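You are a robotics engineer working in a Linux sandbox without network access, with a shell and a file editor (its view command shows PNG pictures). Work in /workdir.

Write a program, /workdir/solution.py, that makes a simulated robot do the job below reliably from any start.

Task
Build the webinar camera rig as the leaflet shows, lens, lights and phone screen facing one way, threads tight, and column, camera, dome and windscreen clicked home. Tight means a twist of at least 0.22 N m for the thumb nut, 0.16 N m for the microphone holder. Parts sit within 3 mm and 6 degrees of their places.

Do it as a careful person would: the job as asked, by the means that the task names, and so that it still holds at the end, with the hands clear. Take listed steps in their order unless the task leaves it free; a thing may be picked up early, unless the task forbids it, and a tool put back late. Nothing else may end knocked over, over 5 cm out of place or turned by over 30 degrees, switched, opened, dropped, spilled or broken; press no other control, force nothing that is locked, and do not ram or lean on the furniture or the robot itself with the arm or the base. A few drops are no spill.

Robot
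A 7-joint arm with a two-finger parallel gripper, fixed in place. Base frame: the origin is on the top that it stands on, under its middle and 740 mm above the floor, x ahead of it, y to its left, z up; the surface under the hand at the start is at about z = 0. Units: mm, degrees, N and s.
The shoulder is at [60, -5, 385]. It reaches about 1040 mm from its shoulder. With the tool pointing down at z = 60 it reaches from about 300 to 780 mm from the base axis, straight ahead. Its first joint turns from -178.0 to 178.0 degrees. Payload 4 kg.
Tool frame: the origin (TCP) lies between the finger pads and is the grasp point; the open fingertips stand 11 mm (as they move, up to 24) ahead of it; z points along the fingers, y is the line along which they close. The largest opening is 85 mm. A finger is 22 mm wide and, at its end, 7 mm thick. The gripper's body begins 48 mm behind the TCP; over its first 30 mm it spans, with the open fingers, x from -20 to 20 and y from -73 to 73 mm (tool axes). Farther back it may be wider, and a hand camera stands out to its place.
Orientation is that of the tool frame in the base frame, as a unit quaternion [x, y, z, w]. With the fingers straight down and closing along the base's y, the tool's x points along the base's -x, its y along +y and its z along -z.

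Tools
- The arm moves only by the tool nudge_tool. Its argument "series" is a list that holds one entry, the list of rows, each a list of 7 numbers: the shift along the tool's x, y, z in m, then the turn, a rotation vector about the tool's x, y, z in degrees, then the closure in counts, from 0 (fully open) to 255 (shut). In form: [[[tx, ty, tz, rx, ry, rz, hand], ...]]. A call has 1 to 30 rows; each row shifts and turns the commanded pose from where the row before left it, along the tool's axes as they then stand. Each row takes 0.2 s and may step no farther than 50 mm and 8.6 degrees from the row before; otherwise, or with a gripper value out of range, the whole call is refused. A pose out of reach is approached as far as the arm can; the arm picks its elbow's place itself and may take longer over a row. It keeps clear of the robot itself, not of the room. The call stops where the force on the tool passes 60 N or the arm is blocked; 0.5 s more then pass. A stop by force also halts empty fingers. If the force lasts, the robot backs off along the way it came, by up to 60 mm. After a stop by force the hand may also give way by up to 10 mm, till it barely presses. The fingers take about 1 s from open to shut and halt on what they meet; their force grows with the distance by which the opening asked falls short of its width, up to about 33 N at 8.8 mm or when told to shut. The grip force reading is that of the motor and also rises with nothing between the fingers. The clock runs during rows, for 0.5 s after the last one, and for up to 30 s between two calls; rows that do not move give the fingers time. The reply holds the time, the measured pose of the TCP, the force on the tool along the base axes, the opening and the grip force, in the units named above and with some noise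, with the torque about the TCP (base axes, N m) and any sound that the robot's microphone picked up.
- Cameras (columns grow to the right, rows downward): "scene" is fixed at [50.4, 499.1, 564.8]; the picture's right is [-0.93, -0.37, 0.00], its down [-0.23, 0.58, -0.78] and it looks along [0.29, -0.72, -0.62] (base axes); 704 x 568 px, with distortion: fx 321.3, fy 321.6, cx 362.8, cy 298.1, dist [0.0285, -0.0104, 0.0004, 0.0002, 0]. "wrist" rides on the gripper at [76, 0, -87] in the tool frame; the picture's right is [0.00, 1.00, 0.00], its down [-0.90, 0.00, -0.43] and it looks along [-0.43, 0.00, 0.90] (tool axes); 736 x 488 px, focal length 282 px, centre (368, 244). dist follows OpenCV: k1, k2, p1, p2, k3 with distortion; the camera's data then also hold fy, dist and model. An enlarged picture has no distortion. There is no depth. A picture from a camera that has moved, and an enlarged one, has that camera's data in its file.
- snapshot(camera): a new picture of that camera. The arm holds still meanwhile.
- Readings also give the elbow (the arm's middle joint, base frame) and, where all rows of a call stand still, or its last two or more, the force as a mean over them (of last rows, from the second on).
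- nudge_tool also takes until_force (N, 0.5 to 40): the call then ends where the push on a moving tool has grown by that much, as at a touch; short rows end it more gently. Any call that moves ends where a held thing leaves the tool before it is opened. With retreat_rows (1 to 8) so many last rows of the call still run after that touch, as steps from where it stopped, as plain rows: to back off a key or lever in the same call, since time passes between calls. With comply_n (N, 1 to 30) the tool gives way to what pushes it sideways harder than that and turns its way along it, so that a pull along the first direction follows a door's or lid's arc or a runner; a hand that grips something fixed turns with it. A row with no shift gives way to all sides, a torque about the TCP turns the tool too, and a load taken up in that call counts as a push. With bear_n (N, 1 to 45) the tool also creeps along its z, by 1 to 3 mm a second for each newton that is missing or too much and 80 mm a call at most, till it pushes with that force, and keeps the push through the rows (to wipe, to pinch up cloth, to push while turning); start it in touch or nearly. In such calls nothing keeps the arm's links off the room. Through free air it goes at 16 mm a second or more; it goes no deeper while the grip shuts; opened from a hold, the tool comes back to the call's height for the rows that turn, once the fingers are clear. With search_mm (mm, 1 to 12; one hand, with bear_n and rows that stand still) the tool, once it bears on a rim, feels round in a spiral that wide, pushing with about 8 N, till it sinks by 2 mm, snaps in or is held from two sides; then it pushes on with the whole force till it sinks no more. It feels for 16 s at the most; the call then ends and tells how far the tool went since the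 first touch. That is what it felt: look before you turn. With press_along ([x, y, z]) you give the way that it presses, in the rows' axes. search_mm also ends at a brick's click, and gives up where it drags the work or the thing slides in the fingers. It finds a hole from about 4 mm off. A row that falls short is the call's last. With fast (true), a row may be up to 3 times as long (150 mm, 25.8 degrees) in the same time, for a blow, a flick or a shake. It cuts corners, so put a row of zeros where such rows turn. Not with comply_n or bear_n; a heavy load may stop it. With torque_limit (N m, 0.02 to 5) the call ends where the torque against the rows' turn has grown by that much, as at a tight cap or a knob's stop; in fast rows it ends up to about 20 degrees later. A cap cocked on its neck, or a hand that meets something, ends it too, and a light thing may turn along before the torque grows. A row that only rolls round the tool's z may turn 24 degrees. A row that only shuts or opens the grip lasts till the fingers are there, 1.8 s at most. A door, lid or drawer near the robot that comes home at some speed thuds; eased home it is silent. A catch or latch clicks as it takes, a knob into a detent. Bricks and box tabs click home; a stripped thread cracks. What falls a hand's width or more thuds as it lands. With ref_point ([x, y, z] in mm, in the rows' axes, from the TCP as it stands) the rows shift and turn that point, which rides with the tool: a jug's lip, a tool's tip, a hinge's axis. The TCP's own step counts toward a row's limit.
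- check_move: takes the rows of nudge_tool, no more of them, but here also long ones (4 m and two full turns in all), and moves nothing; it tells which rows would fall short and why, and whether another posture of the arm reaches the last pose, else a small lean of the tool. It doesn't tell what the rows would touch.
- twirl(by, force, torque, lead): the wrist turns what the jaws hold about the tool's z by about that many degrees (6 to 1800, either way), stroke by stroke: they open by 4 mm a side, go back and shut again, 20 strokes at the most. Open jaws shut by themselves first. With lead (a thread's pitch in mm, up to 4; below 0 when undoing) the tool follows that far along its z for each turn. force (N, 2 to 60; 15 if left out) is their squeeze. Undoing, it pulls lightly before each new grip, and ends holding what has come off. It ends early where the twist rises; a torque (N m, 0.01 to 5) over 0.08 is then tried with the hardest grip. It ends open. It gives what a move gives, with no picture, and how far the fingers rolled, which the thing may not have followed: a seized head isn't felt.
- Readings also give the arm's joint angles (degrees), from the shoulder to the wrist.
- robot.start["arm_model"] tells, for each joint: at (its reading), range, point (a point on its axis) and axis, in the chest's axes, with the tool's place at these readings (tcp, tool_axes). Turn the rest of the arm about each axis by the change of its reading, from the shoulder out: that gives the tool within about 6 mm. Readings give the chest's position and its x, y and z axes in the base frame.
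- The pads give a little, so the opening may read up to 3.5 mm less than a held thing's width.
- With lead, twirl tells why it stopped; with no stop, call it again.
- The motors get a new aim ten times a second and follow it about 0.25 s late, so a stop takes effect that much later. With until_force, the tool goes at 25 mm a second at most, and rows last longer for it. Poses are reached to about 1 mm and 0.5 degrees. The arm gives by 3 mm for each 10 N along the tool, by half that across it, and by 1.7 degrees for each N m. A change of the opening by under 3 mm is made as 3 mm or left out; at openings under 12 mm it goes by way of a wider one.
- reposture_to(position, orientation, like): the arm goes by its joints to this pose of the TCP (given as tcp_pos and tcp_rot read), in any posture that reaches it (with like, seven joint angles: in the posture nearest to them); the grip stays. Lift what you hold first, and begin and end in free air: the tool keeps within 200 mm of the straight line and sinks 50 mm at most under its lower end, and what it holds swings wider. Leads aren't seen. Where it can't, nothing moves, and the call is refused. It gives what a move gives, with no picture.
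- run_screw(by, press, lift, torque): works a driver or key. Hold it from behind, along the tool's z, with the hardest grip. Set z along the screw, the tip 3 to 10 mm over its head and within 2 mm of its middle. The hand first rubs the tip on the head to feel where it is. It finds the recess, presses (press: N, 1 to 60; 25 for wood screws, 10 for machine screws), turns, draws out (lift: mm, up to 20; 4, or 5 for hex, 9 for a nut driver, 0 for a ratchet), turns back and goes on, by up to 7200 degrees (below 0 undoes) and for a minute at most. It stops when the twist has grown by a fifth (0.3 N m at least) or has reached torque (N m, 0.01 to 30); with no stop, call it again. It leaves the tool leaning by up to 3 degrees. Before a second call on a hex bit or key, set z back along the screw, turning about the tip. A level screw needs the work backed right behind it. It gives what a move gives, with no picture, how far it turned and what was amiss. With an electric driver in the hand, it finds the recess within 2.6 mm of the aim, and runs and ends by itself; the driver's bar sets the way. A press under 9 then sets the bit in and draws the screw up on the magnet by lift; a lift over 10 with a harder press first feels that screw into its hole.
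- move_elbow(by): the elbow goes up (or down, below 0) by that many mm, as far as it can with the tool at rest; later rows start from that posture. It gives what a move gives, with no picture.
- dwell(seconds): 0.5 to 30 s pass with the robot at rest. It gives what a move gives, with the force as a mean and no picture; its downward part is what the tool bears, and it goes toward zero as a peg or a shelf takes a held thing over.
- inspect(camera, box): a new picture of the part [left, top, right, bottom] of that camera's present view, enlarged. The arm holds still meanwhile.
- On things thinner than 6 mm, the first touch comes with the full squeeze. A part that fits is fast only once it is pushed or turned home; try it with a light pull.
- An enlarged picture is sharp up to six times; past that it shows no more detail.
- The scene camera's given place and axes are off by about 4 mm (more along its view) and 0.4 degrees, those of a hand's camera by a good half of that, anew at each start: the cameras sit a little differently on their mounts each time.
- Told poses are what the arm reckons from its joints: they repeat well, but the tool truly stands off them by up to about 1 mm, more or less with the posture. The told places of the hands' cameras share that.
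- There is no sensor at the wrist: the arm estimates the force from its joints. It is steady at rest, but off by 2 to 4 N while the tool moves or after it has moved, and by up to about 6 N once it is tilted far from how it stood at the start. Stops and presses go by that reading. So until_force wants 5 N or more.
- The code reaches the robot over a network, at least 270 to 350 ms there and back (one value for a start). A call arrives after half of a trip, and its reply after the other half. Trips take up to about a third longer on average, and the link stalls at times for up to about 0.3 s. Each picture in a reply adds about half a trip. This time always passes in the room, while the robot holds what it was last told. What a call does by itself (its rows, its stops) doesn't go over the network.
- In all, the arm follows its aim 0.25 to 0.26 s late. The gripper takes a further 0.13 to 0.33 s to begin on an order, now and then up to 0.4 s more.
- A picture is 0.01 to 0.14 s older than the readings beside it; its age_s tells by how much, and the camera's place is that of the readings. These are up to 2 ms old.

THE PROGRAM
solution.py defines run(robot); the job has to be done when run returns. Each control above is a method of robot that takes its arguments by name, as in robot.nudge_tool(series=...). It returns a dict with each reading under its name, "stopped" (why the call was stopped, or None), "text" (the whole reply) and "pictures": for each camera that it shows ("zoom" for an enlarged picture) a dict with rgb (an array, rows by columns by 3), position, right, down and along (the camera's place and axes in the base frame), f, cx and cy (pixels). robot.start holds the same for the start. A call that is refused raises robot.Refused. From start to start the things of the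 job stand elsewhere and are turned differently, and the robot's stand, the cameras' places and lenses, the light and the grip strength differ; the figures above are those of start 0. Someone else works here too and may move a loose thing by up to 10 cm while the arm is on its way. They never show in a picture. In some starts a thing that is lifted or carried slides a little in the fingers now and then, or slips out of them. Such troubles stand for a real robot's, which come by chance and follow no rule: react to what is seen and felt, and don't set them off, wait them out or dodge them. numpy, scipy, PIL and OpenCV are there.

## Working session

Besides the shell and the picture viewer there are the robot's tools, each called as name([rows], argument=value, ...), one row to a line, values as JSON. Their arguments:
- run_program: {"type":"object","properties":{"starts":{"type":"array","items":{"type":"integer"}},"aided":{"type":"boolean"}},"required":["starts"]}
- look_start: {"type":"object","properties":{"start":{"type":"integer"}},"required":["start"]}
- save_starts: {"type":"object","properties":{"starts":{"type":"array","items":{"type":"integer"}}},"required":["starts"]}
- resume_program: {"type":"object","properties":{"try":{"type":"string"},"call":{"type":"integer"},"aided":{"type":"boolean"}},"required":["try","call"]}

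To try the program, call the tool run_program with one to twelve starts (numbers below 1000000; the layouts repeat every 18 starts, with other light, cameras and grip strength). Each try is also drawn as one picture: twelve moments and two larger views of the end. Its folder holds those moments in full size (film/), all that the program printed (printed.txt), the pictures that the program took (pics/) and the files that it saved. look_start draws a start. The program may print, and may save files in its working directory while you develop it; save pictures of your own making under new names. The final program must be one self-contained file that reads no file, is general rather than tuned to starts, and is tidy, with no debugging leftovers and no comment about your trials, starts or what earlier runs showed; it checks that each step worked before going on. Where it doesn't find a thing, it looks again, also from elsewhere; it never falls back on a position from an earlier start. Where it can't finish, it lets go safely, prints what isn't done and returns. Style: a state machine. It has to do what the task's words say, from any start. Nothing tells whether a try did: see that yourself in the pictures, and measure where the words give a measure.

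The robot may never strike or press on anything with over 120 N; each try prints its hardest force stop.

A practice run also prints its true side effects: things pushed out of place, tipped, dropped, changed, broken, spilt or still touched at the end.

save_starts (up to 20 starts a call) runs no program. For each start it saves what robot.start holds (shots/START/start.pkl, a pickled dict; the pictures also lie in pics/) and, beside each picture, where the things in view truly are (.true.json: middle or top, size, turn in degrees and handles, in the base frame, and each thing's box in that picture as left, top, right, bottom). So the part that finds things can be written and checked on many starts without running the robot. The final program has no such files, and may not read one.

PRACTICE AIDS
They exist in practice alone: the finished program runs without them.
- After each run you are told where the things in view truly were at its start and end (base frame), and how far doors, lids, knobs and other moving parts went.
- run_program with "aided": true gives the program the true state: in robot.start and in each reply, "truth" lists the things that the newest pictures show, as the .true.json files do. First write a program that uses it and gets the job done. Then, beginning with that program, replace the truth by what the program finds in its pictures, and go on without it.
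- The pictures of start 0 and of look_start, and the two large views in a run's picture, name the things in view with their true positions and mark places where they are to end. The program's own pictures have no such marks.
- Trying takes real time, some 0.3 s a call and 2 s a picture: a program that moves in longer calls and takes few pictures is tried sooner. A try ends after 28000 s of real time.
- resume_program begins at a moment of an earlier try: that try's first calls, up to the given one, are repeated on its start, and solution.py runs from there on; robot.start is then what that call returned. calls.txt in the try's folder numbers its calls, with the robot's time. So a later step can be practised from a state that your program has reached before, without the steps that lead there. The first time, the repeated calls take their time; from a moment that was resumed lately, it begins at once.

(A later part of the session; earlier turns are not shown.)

```bash
cd /workdir && cat src/a_*.py src/b_*.py src/c_*.py
```

```text
import collections
import copy
import functools
import itertools
import re

import cv2
import numpy as np
from scipy.spatial.transform import Rotation

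# ---------------------------------------------------------------- geometry
# Poses are 4x4 matrices, lengths are in mm, angles in degrees.

X, Y, Z = np.eye(3)
CORNERS = np.array(list(itertools.product((-1, 1), repeat=3)))


def unit(v):
    return v / np.maximum(np.linalg.norm(v, axis=-1, keepdims=True), 1e-9)


def pose(rot=None, pos=(0, 0, 0)):
    rot = np.eye(3) if rot is None else np.asarray(rot)
    pos = np.asarray(pos, float)
    out = np.zeros(np.broadcast_shapes(rot.shape[:-2], pos.shape[:-1]) + (4, 4))
    out[..., :3, :3], out[..., :3, 3], out[..., 3, 3] = rot, pos, 1
    return out


def shift(x=0, y=0, z=0):
    return pose(None, (x, y, z))


def turn(axis, degrees):
    vec = np.asarray(degrees, float)[..., None] * axis
    return pose(Rotation.from_rotvec(vec.reshape(-1, 3), degrees=True).as_matrix().reshape(vec.shape + (3,)))


def inverse(T):
    back = np.swapaxes(T[..., :3, :3], -1, -2)
    return pose(back, -np.einsum("...ij,...j->...i", back, T[..., :3, 3]))


def apply(T, points):
    return np.asarray(points, float) @ np.swapaxes(T[..., :3, :3], -1, -2) + (
        T[:3, 3] if T.ndim == 2 else T[..., None, :3, 3])


def moved(T, by):
    out = T.copy()
    out[..., :3, 3] += by
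    return out


def turned_about(T, point, rotvec):
    """T, turned by a rotation vector (radians) about a point."""
    rot = Rotation.from_rotvec(rotvec).as_matrix()
    return pose(rot, point - np.einsum("...ij,...j->...i", rot, point)) @ T


def angle(u, v):
    return np.degrees(np.arccos(np.clip(np.sum(unit(u) * unit(v), -1), -1, 1)))


def turn_between(A, B):
    trace = np.sum(A[..., :3, :3] * B[..., :3, :3], (-1, -2))
    return np.degrees(np.arccos(np.clip((trace - 1) / 2, -1, 1)))


def swing(u, v):
    """The shortest rotation vector that takes direction u to direction v."""
    axis = np.cross(u, v)
    if np.linalg.norm(axis) < 1e-6:
        axis = np.cross(u, [0.36, 0.48, 0.8])
    return unit(axis) * np.radians(angle(u, v))


def blend(A, B, shares):
    shares = np.asarray(shares, float)[:, None]
    vec = Rotation.from_matrix(A[:3, :3].T @ B[:3, :3]).as_rotvec()
    return pose(A[:3, :3] @ Rotation.from_rotvec(shares * vec).as_matrix(),
                A[:3, 3] + shares * (B[:3, 3] - A[:3, 3]))


def sphere_points(count):
    k = np.arange(count) + 0.5
    z, phi = 1 - 2 * k / count, k * np.pi * (1 + 5 ** 0.5)
    return np.stack([np.sqrt(1 - z * z) * np.cos(phi), np.sqrt(1 - z * z) * np.sin(phi), z], 1)


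def spread(low, high, gap, least=1):
    count = max(least, int(round((high - low) / gap)))
    return low + (np.arange(count) + 0.5) / count * (high - low)


# ------------------------------------------------------------------ solids
# A shape is made of boxes and turned bodies; those without paint are holes.

class Box:
    def __init__(self, x, y, z, paint=None):
        spans = [(-s / 2, s / 2) if np.isscalar(s) else s for s in (x, y, z)]
        self.low, self.high = np.array(spans, float).T
        self.paint = paint

    def at(self, x=0, y=0):
        low, high = self.low + (x, y, 0), self.high + (x, y, 0)
        return Box(*zip(low, high), self.paint)

    def corners(self, margin=0.0):
        return (self.low + self.high) / 2 + ((self.high - self.low) / 2 + margin) * CORNERS

    def inside(self, p):
        return np.all((p > self.low) & (p < self.high), -1)

    def planes(self):
        return np.vstack([np.eye(3), -np.eye(3)]), np.r_[self.high, -self.low]

    def edges(self, gap):
        """Runs of edge points: place, tangent, and the two facets' normals if the edge is smooth."""
        for k in range(3):
            i, j = (k + 1) % 3, (k + 2) % 3
            for a, b in itertools.product((self.low, self.high), repeat=2):
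                along = spread(self.low[k], self.high[k], gap, 2)
                points = np.outer(along, np.eye(3)[k])
                points[:, i], points[:, j] = a[i], b[j]
                yield points, np.eye(3)[k], np.zeros(3), np.zeros(3)

    def skin(self, gap):
        for k in range(3):
            for side, sign in ((self.low, -1), (self.high, 1)):
                axes = [[side[k]] if i == k else spread(self.low[i], self.high[i], gap) for i in range(3)]
                yield np.array(list(itertools.product(*axes))), sign * np.eye(3)[k]


class RoundedBox(Box):
    ARC = np.radians(np.arange(0, 91, 15))

    def __init__(self, x, y, z, radius, paint):
        super().__init__(x, y, z, paint)
        self.radius, self.core = radius, Box(*zip(self.low + radius, self.high - radius))

    def inside(self, p):
        return np.linalg.norm(p - np.clip(p, self.core.low, self.core.high), axis=-1) < self.radius

    def planes(self):
        normals = unit(np.array([n for n in itertools.product((-1, 0, 1), repeat=3) if any(n)]))
        return normals, np.max(normals @ self.core.corners().T, 1) + self.radius - 0.2 * (np.abs(normals).max(1) < 1)

    def edges(self, gap):
        """The lines along each rounding that may be its outline, and its crest."""
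        for points, tangent, _, _ in self.core.edges(gap):
            sides = np.diag(np.sign(points[0] - (self.low + self.high) / 2))[tangent == 0]
            for phi in self.ARC:
                left, out, right = (np.array([np.cos(a), np.sin(a)]) @ sides for a in phi + self.ARC[1] * np.arange(-0.5, 1, 0.5))
                yield points + self.radius * out, tangent, left, right
            yield points + self.radius * unit(sides.sum(0)), tangent, sides[0], -sides[1]


class Lathe:
    FACETS = 40

    def __init__(self, profile, paint=None, place=None):
        self.radii, self.heights = np.array(profile, float).T
        self.paint = paint
        self.place = np.eye(4) if place is None else place

    def at(self, x=0, y=0):
        return Lathe(list(zip(self.radii, self.heights)), self.paint, shift(x, y) @ self.place)

    def inside(self, p):
        p = apply(inverse(self.place), p)
        return np.hypot(p[..., 0], p[..., 1]) < np.interp(p[..., 2], self.heights, self.radii, -1, -1)

    def ring(self, radius, height, phi):
        phi, radius, height = np.broadcast_arrays(phi, radius, height)
        return np.stack([radius * np.cos(phi), radius * np.sin(phi), height], -1).reshape(-1, 3)

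    def bands(self):
        for k in range(len(self.radii) - 1):
            r, z = self.radii[k:k + 2], self.heights[k:k + 2]
            yield r, z, unit(np.array([z[1] - z[0], r[0] - r[1]])), np.hypot(r[1] - r[0], z[1] - z[0])

    def planes(self):
        phi = np.arange(20) * np.pi / 10
        normals, offsets = [np.array([Z, -Z])], [[self.heights[-1], -self.heights[0]]]
        for r, z, normal, _ in self.bands():
            normals.append(self.ring(*normal, phi))
            offsets.append(np.full(20, normal @ (0.99 * r[0], z[0])))
        normals = np.vstack(normals) @ self.place[:3, :3].T
        return normals, np.concatenate(offsets) + normals @ self.place[:3, 3]

    def edges(self, gap):
        rot = self.place[:3, :3].T
        for radius, height in zip(self.radii, self.heights):
            if radius > 1:
                phi = spread(0, 2 * np.pi, gap / radius, 16)
                yield (apply(self.place, self.ring(radius, height, phi)),
                       self.ring(1, 0, phi + np.pi / 2) @ rot, np.zeros(3), np.zeros(3))
        if self.paint:
            phi, half = spread(0, 2 * np.pi, 2 * np.pi / self.FACETS), np.pi / self.FACETS
            for r, z, normal, length in self.bands():
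                for s in spread(0, 1, gap / length):
                    yield (apply(self.place, self.ring(np.interp(s, (0, 1), r), np.interp(s, (0, 1), z), phi)),
                           self.ring(-normal[1], normal[0], phi) @ rot,
                           self.ring(*normal, phi - half) @ rot, self.ring(*normal, phi + half) @ rot)

    def skin(self, gap):
        rot = self.place[:3, :3].T
        for r, z, normal, length in self.bands():
            for s in spread(0, 1, gap / length):
                radius = np.interp(s, (0, 1), r)
                phi = spread(0, 2 * np.pi, gap / radius, 8)
                yield apply(self.place, self.ring(radius, np.interp(s, (0, 1), z), phi)), self.ring(*normal, phi) @ rot
        for end, sign in ((0, -1), (-1, 1)):
            for radius in spread(0, self.radii[end], gap):
                phi = spread(0, 2 * np.pi, gap / max(radius, 0.1), 4)
                yield apply(self.place, self.ring(radius, self.heights[end], phi)), sign * Z @ rot


def rod(radius, low, high, paint=None, place=None):
    return Lathe([(radius, low), (radius, high)], paint, place)


def gather(runs):
    runs = [np.broadcast_arrays(*run) for run in runs]
    return [np.concatenate(column) for column in zip(*runs)]


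class Hulls:
    """Convex pieces, each given by the planes that bound it."""

    def __init__(self, pieces):
        planes = [piece.planes() for piece in pieces]
        self.normals, self.offsets = (np.concatenate(column) for column in zip(*planes))
        self.starts = np.cumsum([0] + [len(offsets) for _, offsets in planes])[:-1]

    def distance(self, points):
        return np.maximum.reduceat(points @ self.normals.T - self.offsets, self.starts, axis=-1).min(-1)

    def crossings(self, points, eye, grow):
        """At what share of its way to the eye the line from each point enters and leaves each piece."""
        rate = (eye - points) @ self.normals.T
        rate[np.abs(rate) < 1e-9] = 1e-9
        crossing = (self.offsets + grow - points @ self.normals.T) / rate
        enter = np.maximum.reduceat(np.where(rate < 0, crossing, 0), self.starts, axis=1)
        leave = np.minimum.reduceat(np.where(rate > 0, crossing, 1), self.starts, axis=1)
        return np.maximum(enter, 0), np.minimum(leave, 1)


class Shape:
    """A rigid thing, with sample points on its edges and on its painted skin."""

    def __init__(self, *pieces, gap=2.0, skin_gap=4.0):
        self.pieces, self.skin_gap = pieces, skin_gap
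        self.solids = [piece for piece in pieces if piece.paint]
        self.round = all(isinstance(piece, Lathe) for piece in pieces)
        self.paints = list(dict.fromkeys(piece.paint for piece in self.solids))
        holes = [piece for piece in pieces if not piece.paint]
        self.body, self.holes = Hulls(self.solids), Hulls(holes) if holes else None
        self.sample_edges(gap)
        self.sample_skin(skin_gap)
        self.outlines = [gather(piece.edges(1000))[0] if isinstance(piece, Lathe) else piece.corners() for piece in self.solids]
        self.cloud = np.vstack([self.skin, self.edge[~self.smooth][::2]])
        self.low, self.high = self.edge.min(0), self.edge.max(0)
        self.middle = (self.low + self.high) / 2
        self.radius = np.linalg.norm(self.edge - self.middle, axis=1).max()

    def box(self, margin=0.0):
        """The corners of a box round the shape."""
        return self.middle + (self.high - self.middle + margin) * CORNERS

    def paint_at(self, p):
        """At each point the number of its paint, from 1 on, or 0 in the air."""
        found = np.zeros(p.shape[:-1], int)
        for piece in self.pieces:
            found[piece.inside(p)] = self.paints.index(piece.paint) + 1 if piece.paint else 0
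        return found

    def sample_edges(self, gap):
        point, tangent, left, right = gather(run for piece in self.pieces for run in piece.edges(gap))
        across = unit(np.cross(tangent, [0.36, 0.48, 0.8]))
        phi = np.arange(24)[:, None, None] * np.pi / 12 + 0.1
        round_it = self.paint_at(point + 0.2 * (np.cos(phi) * across + np.sin(phi) * np.cross(tangent, across)))
        filled = np.sum(round_it > 0, 0)
        mixed = np.any((round_it > 0) & (round_it != round_it.max(0)), 0)
        smooth = np.any(left != 0, 1)
        keep = (filled > 0) & (filled < 24) & (smooth | mixed | (np.abs(filled - 12) > 1))
        self.edge, self.tangent, self.smooth = point[keep], tangent[keep], smooth[keep]
        self.left, self.right = left[keep], right[keep]

    def sample_skin(self, gap):
        point, normal, paint = gather((p, n, np.full((1, 3), self.paints.index(piece.paint) + 1))
                                      for piece in self.solids for p, n in piece.skin(gap))
        keep = (self.paint_at(point + 0.2 * normal) == 0) & (self.paint_at(point - 0.2 * normal) == paint[:, 0])
        self.skin, self.skin_normal, self.skin_paint = point[keep], normal[keep], paint[keep, 0] - 1

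    def hides(self, points, eye, grow=-0.25):
        """Whether the shape stands between each point and the eye."""
        enter, leave = self.body.crossings(points, eye, grow)
        blocked = enter < leave
        if self.holes:
            first, last = (share[:, None] for share in self.holes.crossings(points, eye, 0.25))
            blocked &= ~np.any((first <= enter[..., None]) & (last >= leave[..., None]), 2)
        return blocked.any(1)

    def edges_seen(self, eye):
        ray = eye - self.edge
        outline = np.sum(self.left * ray, 1) * np.sum(self.right * ray, 1) <= 0
        index = np.flatnonzero(outline)
        return index[~self.hides(self.edge[index], eye)]

    def skin_seen(self, eye):
        index = np.flatnonzero(np.sum(self.skin_normal * unit(eye - self.skin), 1) > 0.2)
        return index[~self.hides(self.skin[index], eye)]

    def looks(self):
        """For each of SIGHTS, equally many seen points on edges and skin, and how much of each is seen."""
        rows = []
        for sight in SIGHTS:
            eye = self.middle + sight * max(350, 5 * self.radius)
            edge, skin = self.edges_seen(eye), self.skin_seen(eye)
            length = np.linalg.norm(np.cross(self.tangent[edge], sight), axis=1)
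            area = np.maximum(self.skin_normal[skin] @ sight, 0)
            edge, skin = edge[drawn(length, 120)], skin[drawn(area, 90)]
            rows.append((self.edge[edge], self.tangent[edge], self.skin[skin], self.skin_paint[skin],
                         length.sum(), area.sum()))
        edge, tangent, skin, paint, length, area = (np.array(column, np.float32) for column in zip(*rows))
        return edge, tangent, skin, paint, length / length.mean(), area / area.mean()


SIGHTS = sphere_points(140)


def drawn(weights, count):
    """So many indices, spread evenly by weight."""
    return np.searchsorted(np.cumsum(weights), spread(0, weights.sum(), weights.sum() / count))


# ------------------------------------------------------------------- parts
# Each part's frame: origin under its middle as built in, z up, the front towards -y.

FORWARD = turn(X, 90)
SHAPES = {
    "base": Shape(
        Box(260, 160, (2, 16), "slate"), Box(38, 38, (16, 36), "black").at(0, 45),
        Lathe([(4, 16), (4, 25.8), (3, 27)], "metal").at(-85, -40),
        Box(20.8, 20.8, (8, 36)).at(0, 45), Box(80, 26, (8, 16)).at(80, -40), gap=3, skin_gap=7),
    "holder": Shape(rod(16.7, 0, 40, "teal"), rod(11.7, 16, 40), rod(4.3, 0, 12)),
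    "column": Shape(
        Box(20, 20, (0, 120), "metal"), Box(35.6, 35.6, (120, 124), "metal"), Box(14, 14, (124, 132), "metal"),
        Lathe([(4, 132), (4, 154), (3.2, 155)], "metal")),
    "crossbar": Shape(
        Box(270, 30, (0, 10), "blue"), Box(40, (-75, -15), (0, 10), "blue"),
        Box(22, 22, (10, 18), "black").at(-115), Box(22, 22, (10, 18), "black").at(115),
        Box(14.8, 14.8, (0, 10)), Box(12.6, 12.6, (0, 10)).at(0, -58),
        Box(11, 11, (0, 18)).at(-115), Box(11, 11, (0, 18)).at(115), gap=2.5, skin_gap=5),
    "washer": Shape(rod(14, 0, 5, "white"), rod(4.5, 0, 5), skin_gap=3),
    "nut": Shape(rod(16.7, 4, 18, "orange"), rod(9, 0, 4, "orange"), rod(4.3, 0, 18)),
    "camera": Shape(
        RoundedBox(58, 34, (9, 49), 4, "black"), Box(12, 12, (0, 9), "metal"),
        Lathe([(3.6, 49), (3.6, 55), (2.6, 56)], "metal"),
        rod(16, 17, 25, "metal", shift(z=29) @ FORWARD), rod(14.5, 25, 32, "metal", shift(z=29) @ FORWARD)),
    "dome": Shape(Lathe([(8.9, 0), (8.9, 18.2), (4.9, 23)], "red"), rod(3.7, 0, 9), gap=1.5, skin_gap=3),
    "light": Shape(
        Box(74, (-2, 12), (23, 73), "black"), Box(74, 24, (17, 23), "foot"),
        Box((-37, -27), (-12, -2), (23, 73), "black"), Box((27, 37), (-12, -2), (23, 73), "black"),
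        Box(60, (-2, -1), (24.5, 71.3), "lamp"), Box(10, 10, (0, 17), "metal"), Box(64, (-8, -2), (23, 73))),
    "diffuser": Shape(Box(61.8, 4.2, (0, 66), "cream")),
    "cradle": Shape(Box(78, 24, (0, 34), "green"), Box(67.8, 10.8, (6, 34))),
    "microphone": Shape(rod(11, 0, 61, "metal"), Lathe([(9.5, 61), (9.5, 85.7), (7.5, 88)], "black")),
    "phone": Shape(Box(66, 9, (0, 134), "pink"), Box(62, (-4.5, -3.5), (3, 131), "black"), gap=3, skin_gap=6),
    "windscreen": Shape(Lathe([(18, 0), (18, 26), (16, 35.5), (3, 41)], "yellow"), rod(9.8, 0, 26)),
}


# The board's frame: origin on the desk under its middle, turned like the base on it.
BOARD_HALF, BOARD_TOP = np.array([410, 165]), 8.0
JOB_HALF_WIDTH, JOB_BACK = 560, 590  # the walls and other people's things lie beyond
BASE_ON_BOARD = shift(0, 45, BOARD_TOP)
MAT = Shape(Box(*2 * BOARD_HALF, (0, BOARD_TOP), "mat"), gap=8, skin_gap=20)
POCKETS = [((-300, 90), 23.4, 23.4, 20), ((-200, 90), 21.4, 21.4, 22), ((-210, -15), 13.4, 13.4, 10),
           ((210, -30), 11.4, 11.4, 18), ((320, -30), 11.4, 11.4, 18), ((210, -120), 63.4, 5.6, 22),
           ((320, -120), 63.4, 5.6, 22), ((320, 85), 67.6, 10.8, 22)]
RACK = Shape(
    *(Box(w + 12, d + 12, (8, 8 + h), "wood").at(*at) for at, w, d, h in POCKETS),
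    *(Box(w, d, (8, 8 + h)).at(*at) for at, w, d, h in POCKETS),
    *(Box(10, 44, (8, 20), "wood").at(x, -82) for x in (-60, 60)), Box(48, 10, (8, 20), "wood").at(0, -122),
    *(rod(3, 8, 11, "wood").at(*at) for at in ((-300, -20), (-330, -115), (-260, -115))),
    rod(3, 8, 21, "wood").at(-190, -115), gap=2.5)
SHAPES["leaflet"] = Shape(Box(420, (0, 3), (4, 306), "paper"), gap=8, skin_gap=12)
LEAFLET_LEAN = turn(X, -30)
# Where on the board the kit keeps its parts.
HOMES = {"crossbar": [shift(0, -82, 20)], "washer": [shift(-190, -115, 16)], "phone": [shift(320, 85, 8)],
         "diffuser": [shift(x, -120, 8) for x in (210, 320)], "light": [shift(x, -30, 9) for x in (210, 320)],
         "camera": [shift(-210, -15, 9)], "column": [shift(-200, 90, 8)], "microphone": [shift(-300, 90, 8)]}
RACKED = ("crossbar", "washer", "phone", "diffuser")
```

```bash
cd /workdir && cat src/d_*.py src/g_*.py src/h_*.py src/i_*.py
```

```text
# -------------------------------------------------------------------- hand

FULL_OPENING = 85.0
EYE = shift(76, 0, -87) @ turn(Y, -25.55) @ turn(Z, 90)


def fingertip(opening):
    """How far the fingertips stand ahead of the TCP; the linkage swings them forward as it shuts."""
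    return np.sqrt(57.15 ** 2 - (opening / 2 - 5.5) ** 2) - 33


def finger_boxes(opening):
    half, tip = opening / 2, fingertip(opening)
    boxes = []
    for side in (1, -1):
        for width, inner, outer, back, front in ((22, 0, 7.5, -38, 0), (22, 0, 13.5, -42, -5), (34, -2, 32, -56, -41)):
            boxes.append(Box(width, sorted((side * (half + inner), side * (half + outer))),
                             (tip + back, tip + front), "hand"))
    return boxes + [Box(40, 2 * min(73, half + 52), (tip - 72, tip - 56), "hand"),
                    Box(40, 146, (-100, tip - 72), "hand")]


BODY_BOXES = [Box(78, 84, (-205, -97), "hand"), Box(92, 92, (-330, -205), "hand"),
              Box((-58, -28), 44, (-136, -84), "hand"), Box((30, 102), 30, (-132, -83), "hand"),
              Box((30, 84), 96, (-177, -137), "hand")]


def screening_boxes(opening):
    """What of the hand stands in its camera's way: between the knuckles there is a gap."""
    tip, inner = fingertip(opening), np.clip(opening / 2 - 2, 1, 12)
    return finger_boxes(opening)[:-2] + [Box(40, 146, (-100, tip - 68), "hand")] + [
        Box(40, span, (tip - 72, tip - 56), "hand") for span in ((inner, 73), (-73, -inner))]


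@functools.cache
def fingers(opening):
    return Shape(*screening_boxes(opening), gap=30, skin_gap=60)


class PadLines:
    """The lines of the fully open fingers that stand out in the hand camera's pictures."""

    ENDS = np.array([[(-11, 42.5, -25), (-11, 42.5, 4)], [(-6, 42.5, 10.2), (5, 42.5, 10.2)],
                     [(11, 43, 6.4), (11, 48, 6.4)], [(11, 43.8, -26), (11, 43.8, 4)],
                     [(11, 49, -26), (11, 49, -4)], [(11, 44.5, -27.3), (11, 48.3, -27.3)]])

    def __init__(self):
        ends = np.concatenate([self.ENDS, self.ENDS * (1, -1, 1)]) + (0.7, 0, -0.1)
        self.edge = np.concatenate([np.linspace(a, b, 10) for a, b in ends])
        self.tangent = np.repeat(unit(ends[:, 1] - ends[:, 0]), 10, 0)


# -------------------------------------------------------------- kinematics

def about_z(a):
    c, s, o = np.cos(a), np.sin(a), np.zeros_like(a)
    return np.stack([c, -s, o, s, c, o, o, o, o + 1], -1).reshape(a.shape + (3, 3))


def about_y(a):
    c, s, o = np.cos(a), np.sin(a), np.zeros_like(a)
    return np.stack([c, o, s, o, o + 1, o, -s, o, c], -1).reshape(a.shape + (3, 3))


def wrapped(a):
    return (a + 180) % 360 - 180


class Kinematics:
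    """The arm as a shoulder, an elbow and a wrist; joint angles in degrees."""

    SWIVELS = np.array([0, -15, 15, -30, 30, -50, 50])

    def __init__(self, start):
        model = start["arm_model"]
        self.limits = np.array(model["range"], float)
        self.points = np.array(model["point"], float) + start["chest position"]
        self.axes = unit(np.array(model["axis"], float))
        self.tool = pose(Rotation.from_matrix(np.transpose(model["tool_axes"])).as_matrix(),
                         np.add(model["tcp"], start["chest position"]))
        self.tool, self.points, self.axes = self.forward(-np.array(model["at"]))
        self.shoulder = np.r_[self.points[0, :2], self.points[1, 2]]
        heights = np.r_[self.points[[1, 3, 5], 2], self.tool[2, 3]]
        self.upper, self.fore, self.hand = np.diff(heights)

    def forward(self, q):
        """The tool's pose, and a point on each joint's axis with that axis."""
        turns = Rotation.from_rotvec(self.axes * np.asarray(q)[:, None], degrees=True).as_matrix()
        rot, pos, points, axes = np.eye(3), np.zeros(3), [], []
        for point, axis, step in zip(self.points, self.axes, turns):
            points.append(rot @ point + pos)
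            axes.append(rot @ axis)
            pos = pos + rot @ (point - step @ point)
            rot = rot @ step
        return pose(rot, pos) @ self.tool, np.array(points), np.array(axes)

    def postures(self, tools):
        """For each tool pose, joint angles at several elbow places and both wrist bends, with their costs."""
        wrist = tools[:, :3, 3] - self.hand * tools[:, :3, 2] - self.shoulder
        span = np.linalg.norm(wrist, axis=1)[:, None, None]
        line = unit(wrist)[:, None]
        foot = (self.upper ** 2 - self.fore ** 2 + span ** 2) / (2 * span)
        up = unit(Z - line[..., 2:] * line)
        swivel = np.radians(self.SWIVELS)[:, None]
        elbow = foot * line + np.sqrt(np.maximum(self.upper ** 2 - foot ** 2, 0)) * (
            np.cos(swivel) * up + np.sin(swivel) * np.cross(line, up))
        q1, q2 = np.arctan2(elbow[..., 1], elbow[..., 0]), np.radians(angle(elbow, Z))
        rot = about_z(q1) @ about_y(q2)
        fore = np.einsum("nmji,nmj->nmi", rot, unit(wrist[:, None] - elbow))
        q3, q4 = -np.arctan2(fore[..., 1], fore[..., 0]), np.radians(angle(fore, Z))
        rest = np.swapaxes(rot @ about_z(-q3) @ about_y(q4), -1, -2) @ (tools[:, None, :3, :3] @ self.tool[:3, :3].T)
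        q = np.degrees(np.stack([q1, q2, q3, q4, -np.arctan2(rest[..., 1, 2], rest[..., 0, 2]),
                                 np.radians(angle(rest[..., 2], Z)), -np.arctan2(rest[..., 2, 1], -rest[..., 2, 0])], -1))
        q = np.concatenate([q, wrapped(q * [1, 1, 1, 1, 1, -1, 1] + [0, 0, 0, 0, 180, 0, 180])], 1)
        cost = self.strain(q) + np.tile(np.square(self.SWIVELS / 50), 2)
        return q, np.where(span[:, 0] < self.upper + self.fore - 3, cost, np.inf)

    def play(self, q):
        """How far each joint is from its nearer stop."""
        return np.minimum(q - self.limits[:, 0], self.limits[:, 1] - q)

    def strain(self, q):
        """How awkward a posture is: near a stop, stretched out, or with the wrist straight or bent back."""
        room = self.play(q)
        cost = np.sum(np.square(np.maximum(1 - room / [20, 15, 20, 30, 25, 14, 25], 0)), -1) * 3
        cost += 3 * np.square(np.maximum(1 - np.abs(q[..., 5]) / 25, 0)) + 1.5 * (q[..., 5] < 0)
        return np.where(room.min(-1) > 2, cost, np.inf)

    def follow(self, q, tools):
        """The joint angles that the arm goes through along a path, moving least; None if it can't."""
        path, least = [], np.minimum(self.play(q) - 1, 2)
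        for goal in tools:
            for _ in range(8):
                now, points, axes = self.forward(q)
                error = np.r_[(goal[:3, 3] - now[:3, 3]) / 300,
                              Rotation.from_matrix(goal[:3, :3] @ now[:3, :3].T).as_rotvec()]
                if np.abs(error).max() < 0.002:
                    break
                J = np.hstack([np.cross(axes, now[:3, 3] - points) / 300, axes]).T
                q = q + np.clip(np.degrees(J.T @ np.linalg.solve(J @ J.T + 1e-4 * np.eye(6), error)), -20, 20)
            else:
                return None
            if np.any(self.play(q) < least):
                return None
            path.append(q)


# -------------------------------------------------------------- clearances

STAND = Shape(Box((-95, 125), (-135, 220), (0, 112), "robot"), rod(36, 112, 900, "robot").at(-55, 170),
              rod(50, 112, 330, "robot").at(60, 0), gap=14, skin_gap=14)
MAT_RIM = gather(MAT.pieces[0].edges(3))[0]
MAT_RIM = MAT_RIM[MAT_RIM[:, 2] == BOARD_TOP]


@functools.lru_cache(200)
def hand_boxes(narrow, wide, sweep=0.0, padding=0.0):
    """The room that the hand takes at all openings in a range and on its way in, as middles and half sizes."""
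    low = np.array([[box.low for box in finger_boxes(o) + BODY_BOXES] for o in (narrow, wide)]).min(0)
    high = np.array([[box.high for box in finger_boxes(o) + BODY_BOXES] for o in (narrow, wide)]).max(0)
    extra = padding * (high[:, 2:] < fingertip(wide) - 20)
    low, high = low - extra - sweep * Z, high + extra
    return (low + high) / 2, (high - low) / 2


def box_gaps(points, boxes):
    middles, halves = boxes
    return np.max(np.abs(points[:, None] - middles) - halves, -1)


class Room:
    """What stands in the arm's way: the desk, the board and clouds of points on all else."""

    def __init__(self, board, things):
        self.to_board = inverse(board)
        clouds = [apply(T, shape.cloud) for shape, T in things]
        self.fixed = np.vstack(clouds) if clouds else np.zeros((0, 3))
        self.cloud = np.vstack([self.fixed, STAND.cloud, apply(board, MAT_RIM)])
        self.tall = self.fixed[self.fixed[:, 2] > 70][::3]

    def ground(self, points, border=0.0):
        local = apply(self.to_board, points)
        return BOARD_TOP * np.all(np.abs(local[..., :2]) < BOARD_HALF + border, -1)

    def room_gap(self, points, border=6.0):
        """How far points stay above the ground and within the space that belongs to the job."""
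        local = apply(self.to_board, points)
        sideways = np.minimum(JOB_HALF_WIDTH - np.abs(local[..., 0]), JOB_BACK - local[..., 1])
        return np.minimum(points[..., 2] - self.ground(points, border), sideways).min(-1, initial=999)

    def near(self, points, margin):
        low, high = points.min(0) - margin, points.max(0) + margin
        cloud = self.cloud[self.cloud[:, 2] > low[2]]
        return cloud[np.all((cloud > low) & (cloud < high), 1)]

    def hand_gaps(self, tools, boxes):
        """The hand's height over the ground, for many tool poses at once."""
        return self.room_gap(apply(tools, (boxes[0][:, None] + boxes[1][:, None] * CORNERS).reshape(-1, 3)), 1)

    def hand_gap(self, tool, boxes, enough=20):
        corners = apply(tool, (boxes[0][:, None] + boxes[1][:, None] * CORNERS).reshape(-1, 3))
        local = apply(inverse(tool), self.near(corners, enough))
        local = local[(local[:, 2] < 25 + enough) & ((np.abs(local[:, 0]) < 20 + enough) | (local[:, 2] < enough - 83))]
        return min(box_gaps(local, boxes).min(initial=enough), enough)

    def thing_gap(self, shape, T, enough=20):
        corners = apply(T, shape.box())
        local = apply(inverse(T), self.near(corners, enough))
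        local = local[np.all((local > shape.low - enough) & (local < shape.high + enough), 1)]
        return min(shape.body.distance(local).min(initial=enough), enough)

    def arm_gap(self, joints):
        """How far the upper arm and the forearm stay from things; joints as Kinematics.forward gives them."""
        gap = self.room_gap(joints[[3, 5]]) - 55
        for a, b in ((joints[1], joints[3]), (joints[3], joints[5])):
            share = np.clip((self.tall - a) @ (b - a) / ((b - a) @ (b - a)), 0, 1)
            gap = min(gap, np.linalg.norm(self.tall - a - share[:, None] * (b - a), axis=1).min(initial=999) - 55)
        return gap


# ------------------------------------------------------------------ motion

class Trouble(Exception):
    """A step didn't go as it should."""


class NoWay(Trouble):
    """The arm finds no way from where it is."""


def densify(waypoints, mm=25.0, degrees=7.0):
    path = []
    for A, B in zip(waypoints, waypoints[1:]):
        count = int(max(np.linalg.norm(B[:3, 3] - A[:3, 3]) / mm, turn_between(A, B) / degrees)) + 1
        path.extend(blend(A, B, np.arange(1, count + 1) / count))


def closure_for(opening):
    return int(np.clip(round(255 * (1 - opening / FULL_OPENING)), 0, 255))


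class Arm:
    """The robot's controls, in poses of the base frame."""

    def __init__(self, robot):
        self.robot, self.kin, self.mount = robot, Kinematics(robot.start), Mount()
        self.closure, self.load, self.sounds = 0, None, set()
        self.entered = False
        self.note(robot.start)
        self.home = self.tool

    def note(self, reply):
        self.reply = reply
        self.tool = pose(Rotation.from_quat(reply["tcp_rot"]).as_matrix(), reply["tcp_pos"])
        self.q = np.array(reply["joint angles"], float)
        self.opening, self.force = reply["opening"], np.array(reply["ft_force"], float)
        return reply

    def call(self, control, **arguments):
        try:
            reply = getattr(self.robot, control)(**arguments)
        except self.robot.Refused as refusal:
            raise Trouble(f"{control} was refused: {refusal}") from None
        self.sounds.update(re.findall(r"\w+", " ".join(re.findall(r"heard: (.*)", reply["text"]))))
        if "tcp_pos" in reply:
            self.note(reply)
        if self.load and "left the tool" in (reply.get("stopped") or ""):
            raise Trouble("the part has left the fingers")
        return reply

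    def glide(self, path, **options):
        """Moves through the poses, one row each; ends early at a stop."""
        rows, before = [], self.tool
        for T in path:
            step = inverse(before) @ T
            rows.append([*(step[:3, 3] / 1000).tolist(),
                         *Rotation.from_matrix(step[:3, :3]).as_rotvec(degrees=True).tolist(), self.closure])
            before = T
        for first in range(0, len(rows), 30):
            if self.call("nudge_tool", series=[rows[first:first + 30]], **options)["stopped"]:
                break
        return self.reply

    def straight(self, *goals, mm=25.0, **options):
        return self.glide(densify([self.tool, *goals], mm), **options)

    def settle(self, goal, mm=0.3, degrees=0.35, tries=3):
        for _ in range(tries):
            if np.linalg.norm(goal[:3, 3] - self.tool[:3, 3]) < mm and turn_between(goal, self.tool) < degrees:
                break
            self.straight(goal)

    def grip(self, opening):
        self.closure = closure_for(opening)
        return self.glide([self.tool])

    def enter(self, tool):
        """Goes the last stretch to a pose among things, feeling its way at the end."""
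        self.entered = True
        self.straight(tool @ shift(z=-22))
        self.straight(tool, until_force=9)

    def leave(self):
        self.straight(self.tool @ BACK, mm=15)
        self.entered = False

    def twirl(self, torque):
        """Screws down what is between the fingers; gives the reason why that stopped, if any."""
        stop = self.call("twirl", by=1800, force=20, torque=torque, lead=THREAD_PITCH)["stopped"]
        self.closure = closure_for(self.opening)
        return stop or ""

    def bear(self, newtons, rows=8, **options):
        """Presses straight down."""
        return self.glide([self.tool] * rows, bear_n=newtons, press_along=(-self.tool[2, :3]).tolist(), **options)

    def ease_off(self):
        """Takes the load off the tool, so that it doesn't spring forward when it lets go."""
        load = self.force[2]
        if load > 3:
            self.straight(moved(self.tool, 0.25 * (load - 2) * Z))

    def gaps(self, room, tools, postures):
        boxes = hand_boxes(round(self.opening), round(self.opening))
        gaps = room.hand_gaps(tools, boxes)
        for k, (tool, q) in enumerate(zip(tools, postures)):
            gaps[k] = min(gaps[k], room.hand_gap(tool, boxes), room.arm_gap(self.kin.forward(q)[1]))
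            if self.load:
                shape, T = self.load[0], tool @ self.load[1]
                gaps[k] = min(gaps[k], room.thing_gap(shape, T), room.room_gap(apply(T, shape.cloud[::3])))
        return gaps

    def is_clear(self, room, tools, postures):
        """Away from its two ends a path has to keep well off everything."""
        gaps = self.gaps(room, tools, postures)
        steps = np.linalg.norm(np.diff(tools[:, :2, 3], axis=0), axis=1) + 2 * turn_between(tools[1:], tools[:-1])
        way = np.r_[0, np.cumsum(steps)]
        needed = np.minimum(min(gaps[0], 3) - 1 + 0.12 * way, min(gaps[-1], 3) - 1 + 0.12 * (way[-1] - way))
        return bool(np.all(gaps >= np.minimum(needed, 15)))

    def raised(self, tool, height, righting):
        """The pose, lifted to a height, turned downward by some degrees and drawn in as far as the arm's reach asks."""
        down = swing(tool[:3, 2], -Z) * min(1, righting / (angle(tool[:3, 2], -Z) + 1e-6))
        T = moved(turned_about(tool, tool[:3, 3], down), max(0, height - tool[2, 3]) * Z)
        wrist = T[:3, 3] - self.kin.hand * T[:3, 2] - self.kin.shoulder
        reach = max(self.kin.upper + self.kin.fore - 15, np.linalg.norm(wrist - T[:3, 3] + tool[:3, 3]))
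        excess = np.linalg.norm(wrist[:2]) - np.sqrt(max(reach ** 2 - wrist[2] ** 2, 1))
        return moved(T, -max(excess, 0) * unit(wrist * (1, 1, 0)))

    def crossing(self, start, end, q_end):
        """A straight way between two poses on which the tool turns as it would going by the joints."""
        count = int(max(np.abs(q_end - self.q).max() / 7, np.linalg.norm(end[:3, 3] - start[:3, 3]) / 40)) + 1
        shares = np.linspace(0, 1, count + 1)
        path = np.array([self.kin.forward(self.q + s * (q_end - self.q))[0] for s in shares])
        path[:, :3, :3] = blend(np.eye(4), end @ inverse(path[-1]), shares)[:, :3, :3] @ path[:, :3, :3]
        path[:, :3, 3] = start[:3, 3] + shares[:, None] * (end[:3, 3] - start[:3, 3])
        return list(path[1:])

    def ends(self, goal, then):
        """Postures at the goal from which the path `then` can be followed, the handiest first."""
        postures, costs = (a[0] for a in self.kin.postures(goal[None]))
        costs = costs + np.abs(postures - self.q).max(1) / 150
        found = []
        for k in np.argsort(costs)[:np.isfinite(costs).sum()]:
            path = self.kin.follow(postures[k], [goal, *then])
            if path is not None:
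                found.append(path[0])
            if len(found) == 3:
                break
        return found

    def travel(self, goal, room, then=(), floor=0):
        """Goes to a pose by the lowest clear way, if any, in a posture that also serves the path `then`."""
        ends = self.ends(goal, then)
        lowest = max(min(self.tool[2, 3], goal[2, 3]), floor)
        heights = [lowest] + [h for h in range(70, 480, 40) if h > lowest + 15]
        tilt = max(angle(T[:3, 2], -Z) for T in (self.tool, goal))
        rightings = [degrees for degrees in (0, 30, 70) if degrees < tilt + 15]
        for by_joints, righting, q_end in itertools.product((False, True), rightings, ends):
            for height in heights:
                start, end = self.raised(self.tool, height, righting), self.raised(goal, height, righting)
                going = self.travel_by_joints if by_joints else self.travel_by_rows
                if going(start, end, goal, q_end, room, then):
                    if self.reply["stopped"] or np.linalg.norm(goal[:3, 3] - self.tool[:3, 3]) > 6:
                        raise Trouble(f"the arm fell short on its way ({self.reply['stopped']})")
                    return True
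        return False

    def withdraw(self, room):
        """Goes back to where the arm began, high over everything."""
        for _ in range(3):
            if self.travel(self.home, room, floor=OVER_ALL_PARTS):
                break
            self.straight(self.raised(self.tool @ shift(z=-15), self.tool[2, 3] + 40, 15), until_force=8)

    def travel_by_rows(self, start, end, goal, q_end, room, then):
        waypoints = [self.tool, start, *self.crossing(start, end, q_end), goal]
        path = np.array([self.tool, *densify(waypoints)])
        postures = self.kin.follow(self.q, [*path, *then])
        if postures is None or np.abs(postures[:, 2]).max() > max(abs(self.q[2]), abs(q_end[2])) + 35:
            return False
        bend = np.abs(postures[:, 5])
        if bend.min() < min(10, bend[0] - 1, bend[-1] - 1) or not self.is_clear(room, path, postures):
            return False
        rows = thinned(path, *((35, 7) if self.load else (48, 8.4)))
        self.glide([*rows, goal, goal])
        return True

    def travel_by_joints(self, start, end, goal, q_end, room, then):
        up, down = np.array([self.tool, *densify([self.tool, start])]), densify([end, goal])
        rising, falling = self.kin.follow(self.q, up), self.kin.follow(q_end, [*down[::-1], end])
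        if rising is None or falling is None:
            return False
        count = int(np.abs(falling[-1] - rising[-1]).max() / 4) + 2
        between = np.linspace(rising[-1], falling[-1], count)
        tools = np.array([self.kin.forward(q)[0] for q in between])
        if tools[:, 2, 3].min() < min(start[2, 3], end[2, 3]) - 40 or not self.is_clear(
                room, np.concatenate([up, tools, down]), np.concatenate([rising, between, falling[-2::-1]])):
            return False
        if not np.allclose(start, self.tool):
            self.straight(start, mm=35)
        try:
            self.call("reposture_to", position=end[:3, 3].tolist(), like=falling[-1].tolist(),
                      orientation=Rotation.from_matrix(end[:3, :3]).as_quat().tolist())
        except Trouble:
            return False
        if not self.reply["stopped"]:
            self.straight(goal, goal, goal, mm=35)
        return True

    def view_from(self, tool):
        """A view without a picture, to tell what the hand camera would see."""
        eye = tool @ EYE
        blank = dict(self.robot.start["pictures"]["wrist"], position=eye[:3, 3], right=eye[:3, 0], down=eye[:3, 1],
                     along=eye[:3, 2])
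        return View(blank, tool, self.opening, self.mount)

    def photograph(self, points=None, tiles=1):
        """A picture; if points are given an enlarged one of these, joined from up to so many tiles."""
        if points is None:
            return View(self.call("snapshot", camera="wrist")["pictures"]["wrist"], self.tool, self.opening, self.mount)
        whole = self.view_from(self.tool)
        pixels = np.clip(whole.project(points)[0], 0, whole.size)
        low, high = pixels.min(0), pixels.max(0)
        grids = [np.array(g) for g in itertools.product((1, 2, 3), repeat=2) if g[0] * g[1] <= tiles]
        zooms = [min(6.0, *(whole.size * (0.92 * g + 0.08) / np.maximum(high - low, 1))) for g in grids]
        best = int(np.argmax([zoom - 0.05 * g.prod() for zoom, g in zip(zooms, grids)]))
        grid, size = grids[best], np.minimum(np.ceil(whole.size / zooms[best]), whole.size)
        extent = np.minimum(size * (0.92 * grid + 0.08), whole.size)
        corner = np.clip((low + high - extent) / 2, 0, whole.size - extent)
        pictures = []
        for cell in itertools.product(*map(range, grid)):
            at = np.floor(corner + (extent - size) * cell / np.maximum(grid - 1, 1))
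            reply = self.call("inspect", camera="wrist", box=[int(v) for v in (*at, *(at + size))])
            pictures.append(reply["pictures"]["zoom"])
        return View(joined(pictures), self.tool, self.opening, self.mount)


def thinned(path, mm, degrees):
    """The path after its first pose, in rows that are as long as is allowed."""
    steps = np.maximum(np.linalg.norm(np.diff(path[:, :3, 3], axis=0), axis=1) / mm,
                       turn_between(path[1:], path[:-1]) / degrees)
    way = np.r_[0, np.cumsum(steps + 1e-6)]
    rows = []
    for mark in np.linspace(0, way[-1], int(way[-1]) + 2)[1:]:
        k = min(np.searchsorted(way, mark), len(way) - 1)
        rows.append(blend(path[k - 1], path[k], [(mark - way[k - 1]) / (way[k] - way[k - 1])])[0])
    return rows


def joined(pictures):
    """One picture from overlapping tiles, their exposures evened out."""
    if len(pictures) == 1:
        return pictures[0]
    centres = np.array([(p["cx"], p["cy"]) for p in pictures])
    height, width = pictures[0]["rgb"].shape[:2]
    size = tuple(int(v) for v in np.ptp(centres, axis=0) + (width, height))
    feather = np.minimum.outer(*(np.minimum(np.arange(n), np.arange(n)[::-1]) + 0.01 for n in (height, width)))
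    total, weights = np.zeros((size[1], size[0], 3), np.float32), np.zeros(size[::-1], np.float32)
    for picture, centre in zip(pictures, centres):
        place = np.column_stack([np.eye(2), centres.max(0) - centre])
        tile = cv2.warpAffine(picture["rgb"].astype(np.float32), place, size, borderMode=cv2.BORDER_REPLICATE)
        weight = cv2.warpAffine(feather.astype(np.float32), place, size)
        both = (weight > 1) & (weights > 1)
        if both.any():
            tile *= np.median((total[both] / weights[both, None] + 1) / (tile[both] + 1), axis=0)
        total += tile * weight[..., None]
        weights += weight
    rgb = np.clip(total / np.maximum(weights, 1e-6)[..., None], 0, 255)
    return dict(pictures[0], rgb=rgb, cx=centres[:, 0].max(), cy=centres[:, 1].max())


def downward_tools(arm, room, point):
    """Tool poses that point straight down at a point, the handiest first."""
    tools = pose(None, point) @ turn(Z, np.arange(0, 360, 15)) @ turn(Y, 180)
    postures, costs = arm.kin.postures(tools)
    costs = np.min(costs + np.abs(postures - arm.q).max(2) / 150, 1)
    boxes = hand_boxes(round(arm.opening), round(arm.opening), sweep=STAND_OFF)
    gaps = np.array([room.hand_gap(moved(tool, 4 * Z), boxes, 8) for tool in tools])
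    costs += 6 * np.square(1 - gaps / 8)
    return tools[np.argsort(costs)[:min(np.isfinite(costs).sum(), 6)]]


def choose_vantage(arm, room, points, distance, earlier=(), steepest=50):
    """Tool poses from which the hand camera sees the points, and from another side than before."""
    target, rays = points.mean(0), sphere_points(260)
    rays = rays[angle(rays, -Z) < steepest]
    aim = unit(np.array([0, -0.3, 1]))
    eyes = np.array([turned_about(pose(None, target), target, swing(aim, ray)) for ray in rays])
    eyes = (eyes[:, None] @ turn(aim, np.arange(0, 360, 20)) @ pose(None, -distance * aim)).reshape(-1, 4, 4)
    tools = eyes @ inverse(EYE)
    postures, costs = arm.kin.postures(tools)
    costs = costs + np.abs(postures - arm.q).max(2) / 90 + turn_between(tools, arm.tool)[:, None] / 120
    sight = unit(eyes[:, :3, 3] - target)
    cost = costs.min(1) + np.square(angle(sight, Z) / (45 if earlier else 22)) + np.square(angle(tools[:, :3, 2], -Z) / 70)
    for eye in earlier:
        cost += 8 * np.square(np.maximum(1 - angle(sight, eye - target) / 48, 0))
    blank = arm.view_from(inverse(EYE))
    pixels = blank.project(apply(inverse(eyes), (points[:, None] + points).reshape(-1, 3) / 2))[0]
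    cost += 25 * (1 - np.mean(blank.in_frame(pixels) * sample(blank.free, pixels), 1))
    for k in np.argsort(cost)[:min(np.isfinite(cost).sum(), 200)]:
        clear_from = min(np.linalg.norm(points - target, axis=1).max() + 25, 0.9 * distance)
        line = target + np.linspace(clear_from, distance, 16)[:, None] * sight[k]
        if np.linalg.norm(room.near(line, 25)[::4, None] - line, axis=2).min(initial=99) < 16:
            continue
        if arm.gaps(room, tools[k:k + 1], postures[k, [costs[k].argmin()]])[0] >= 18:
            yield tools[k]
```

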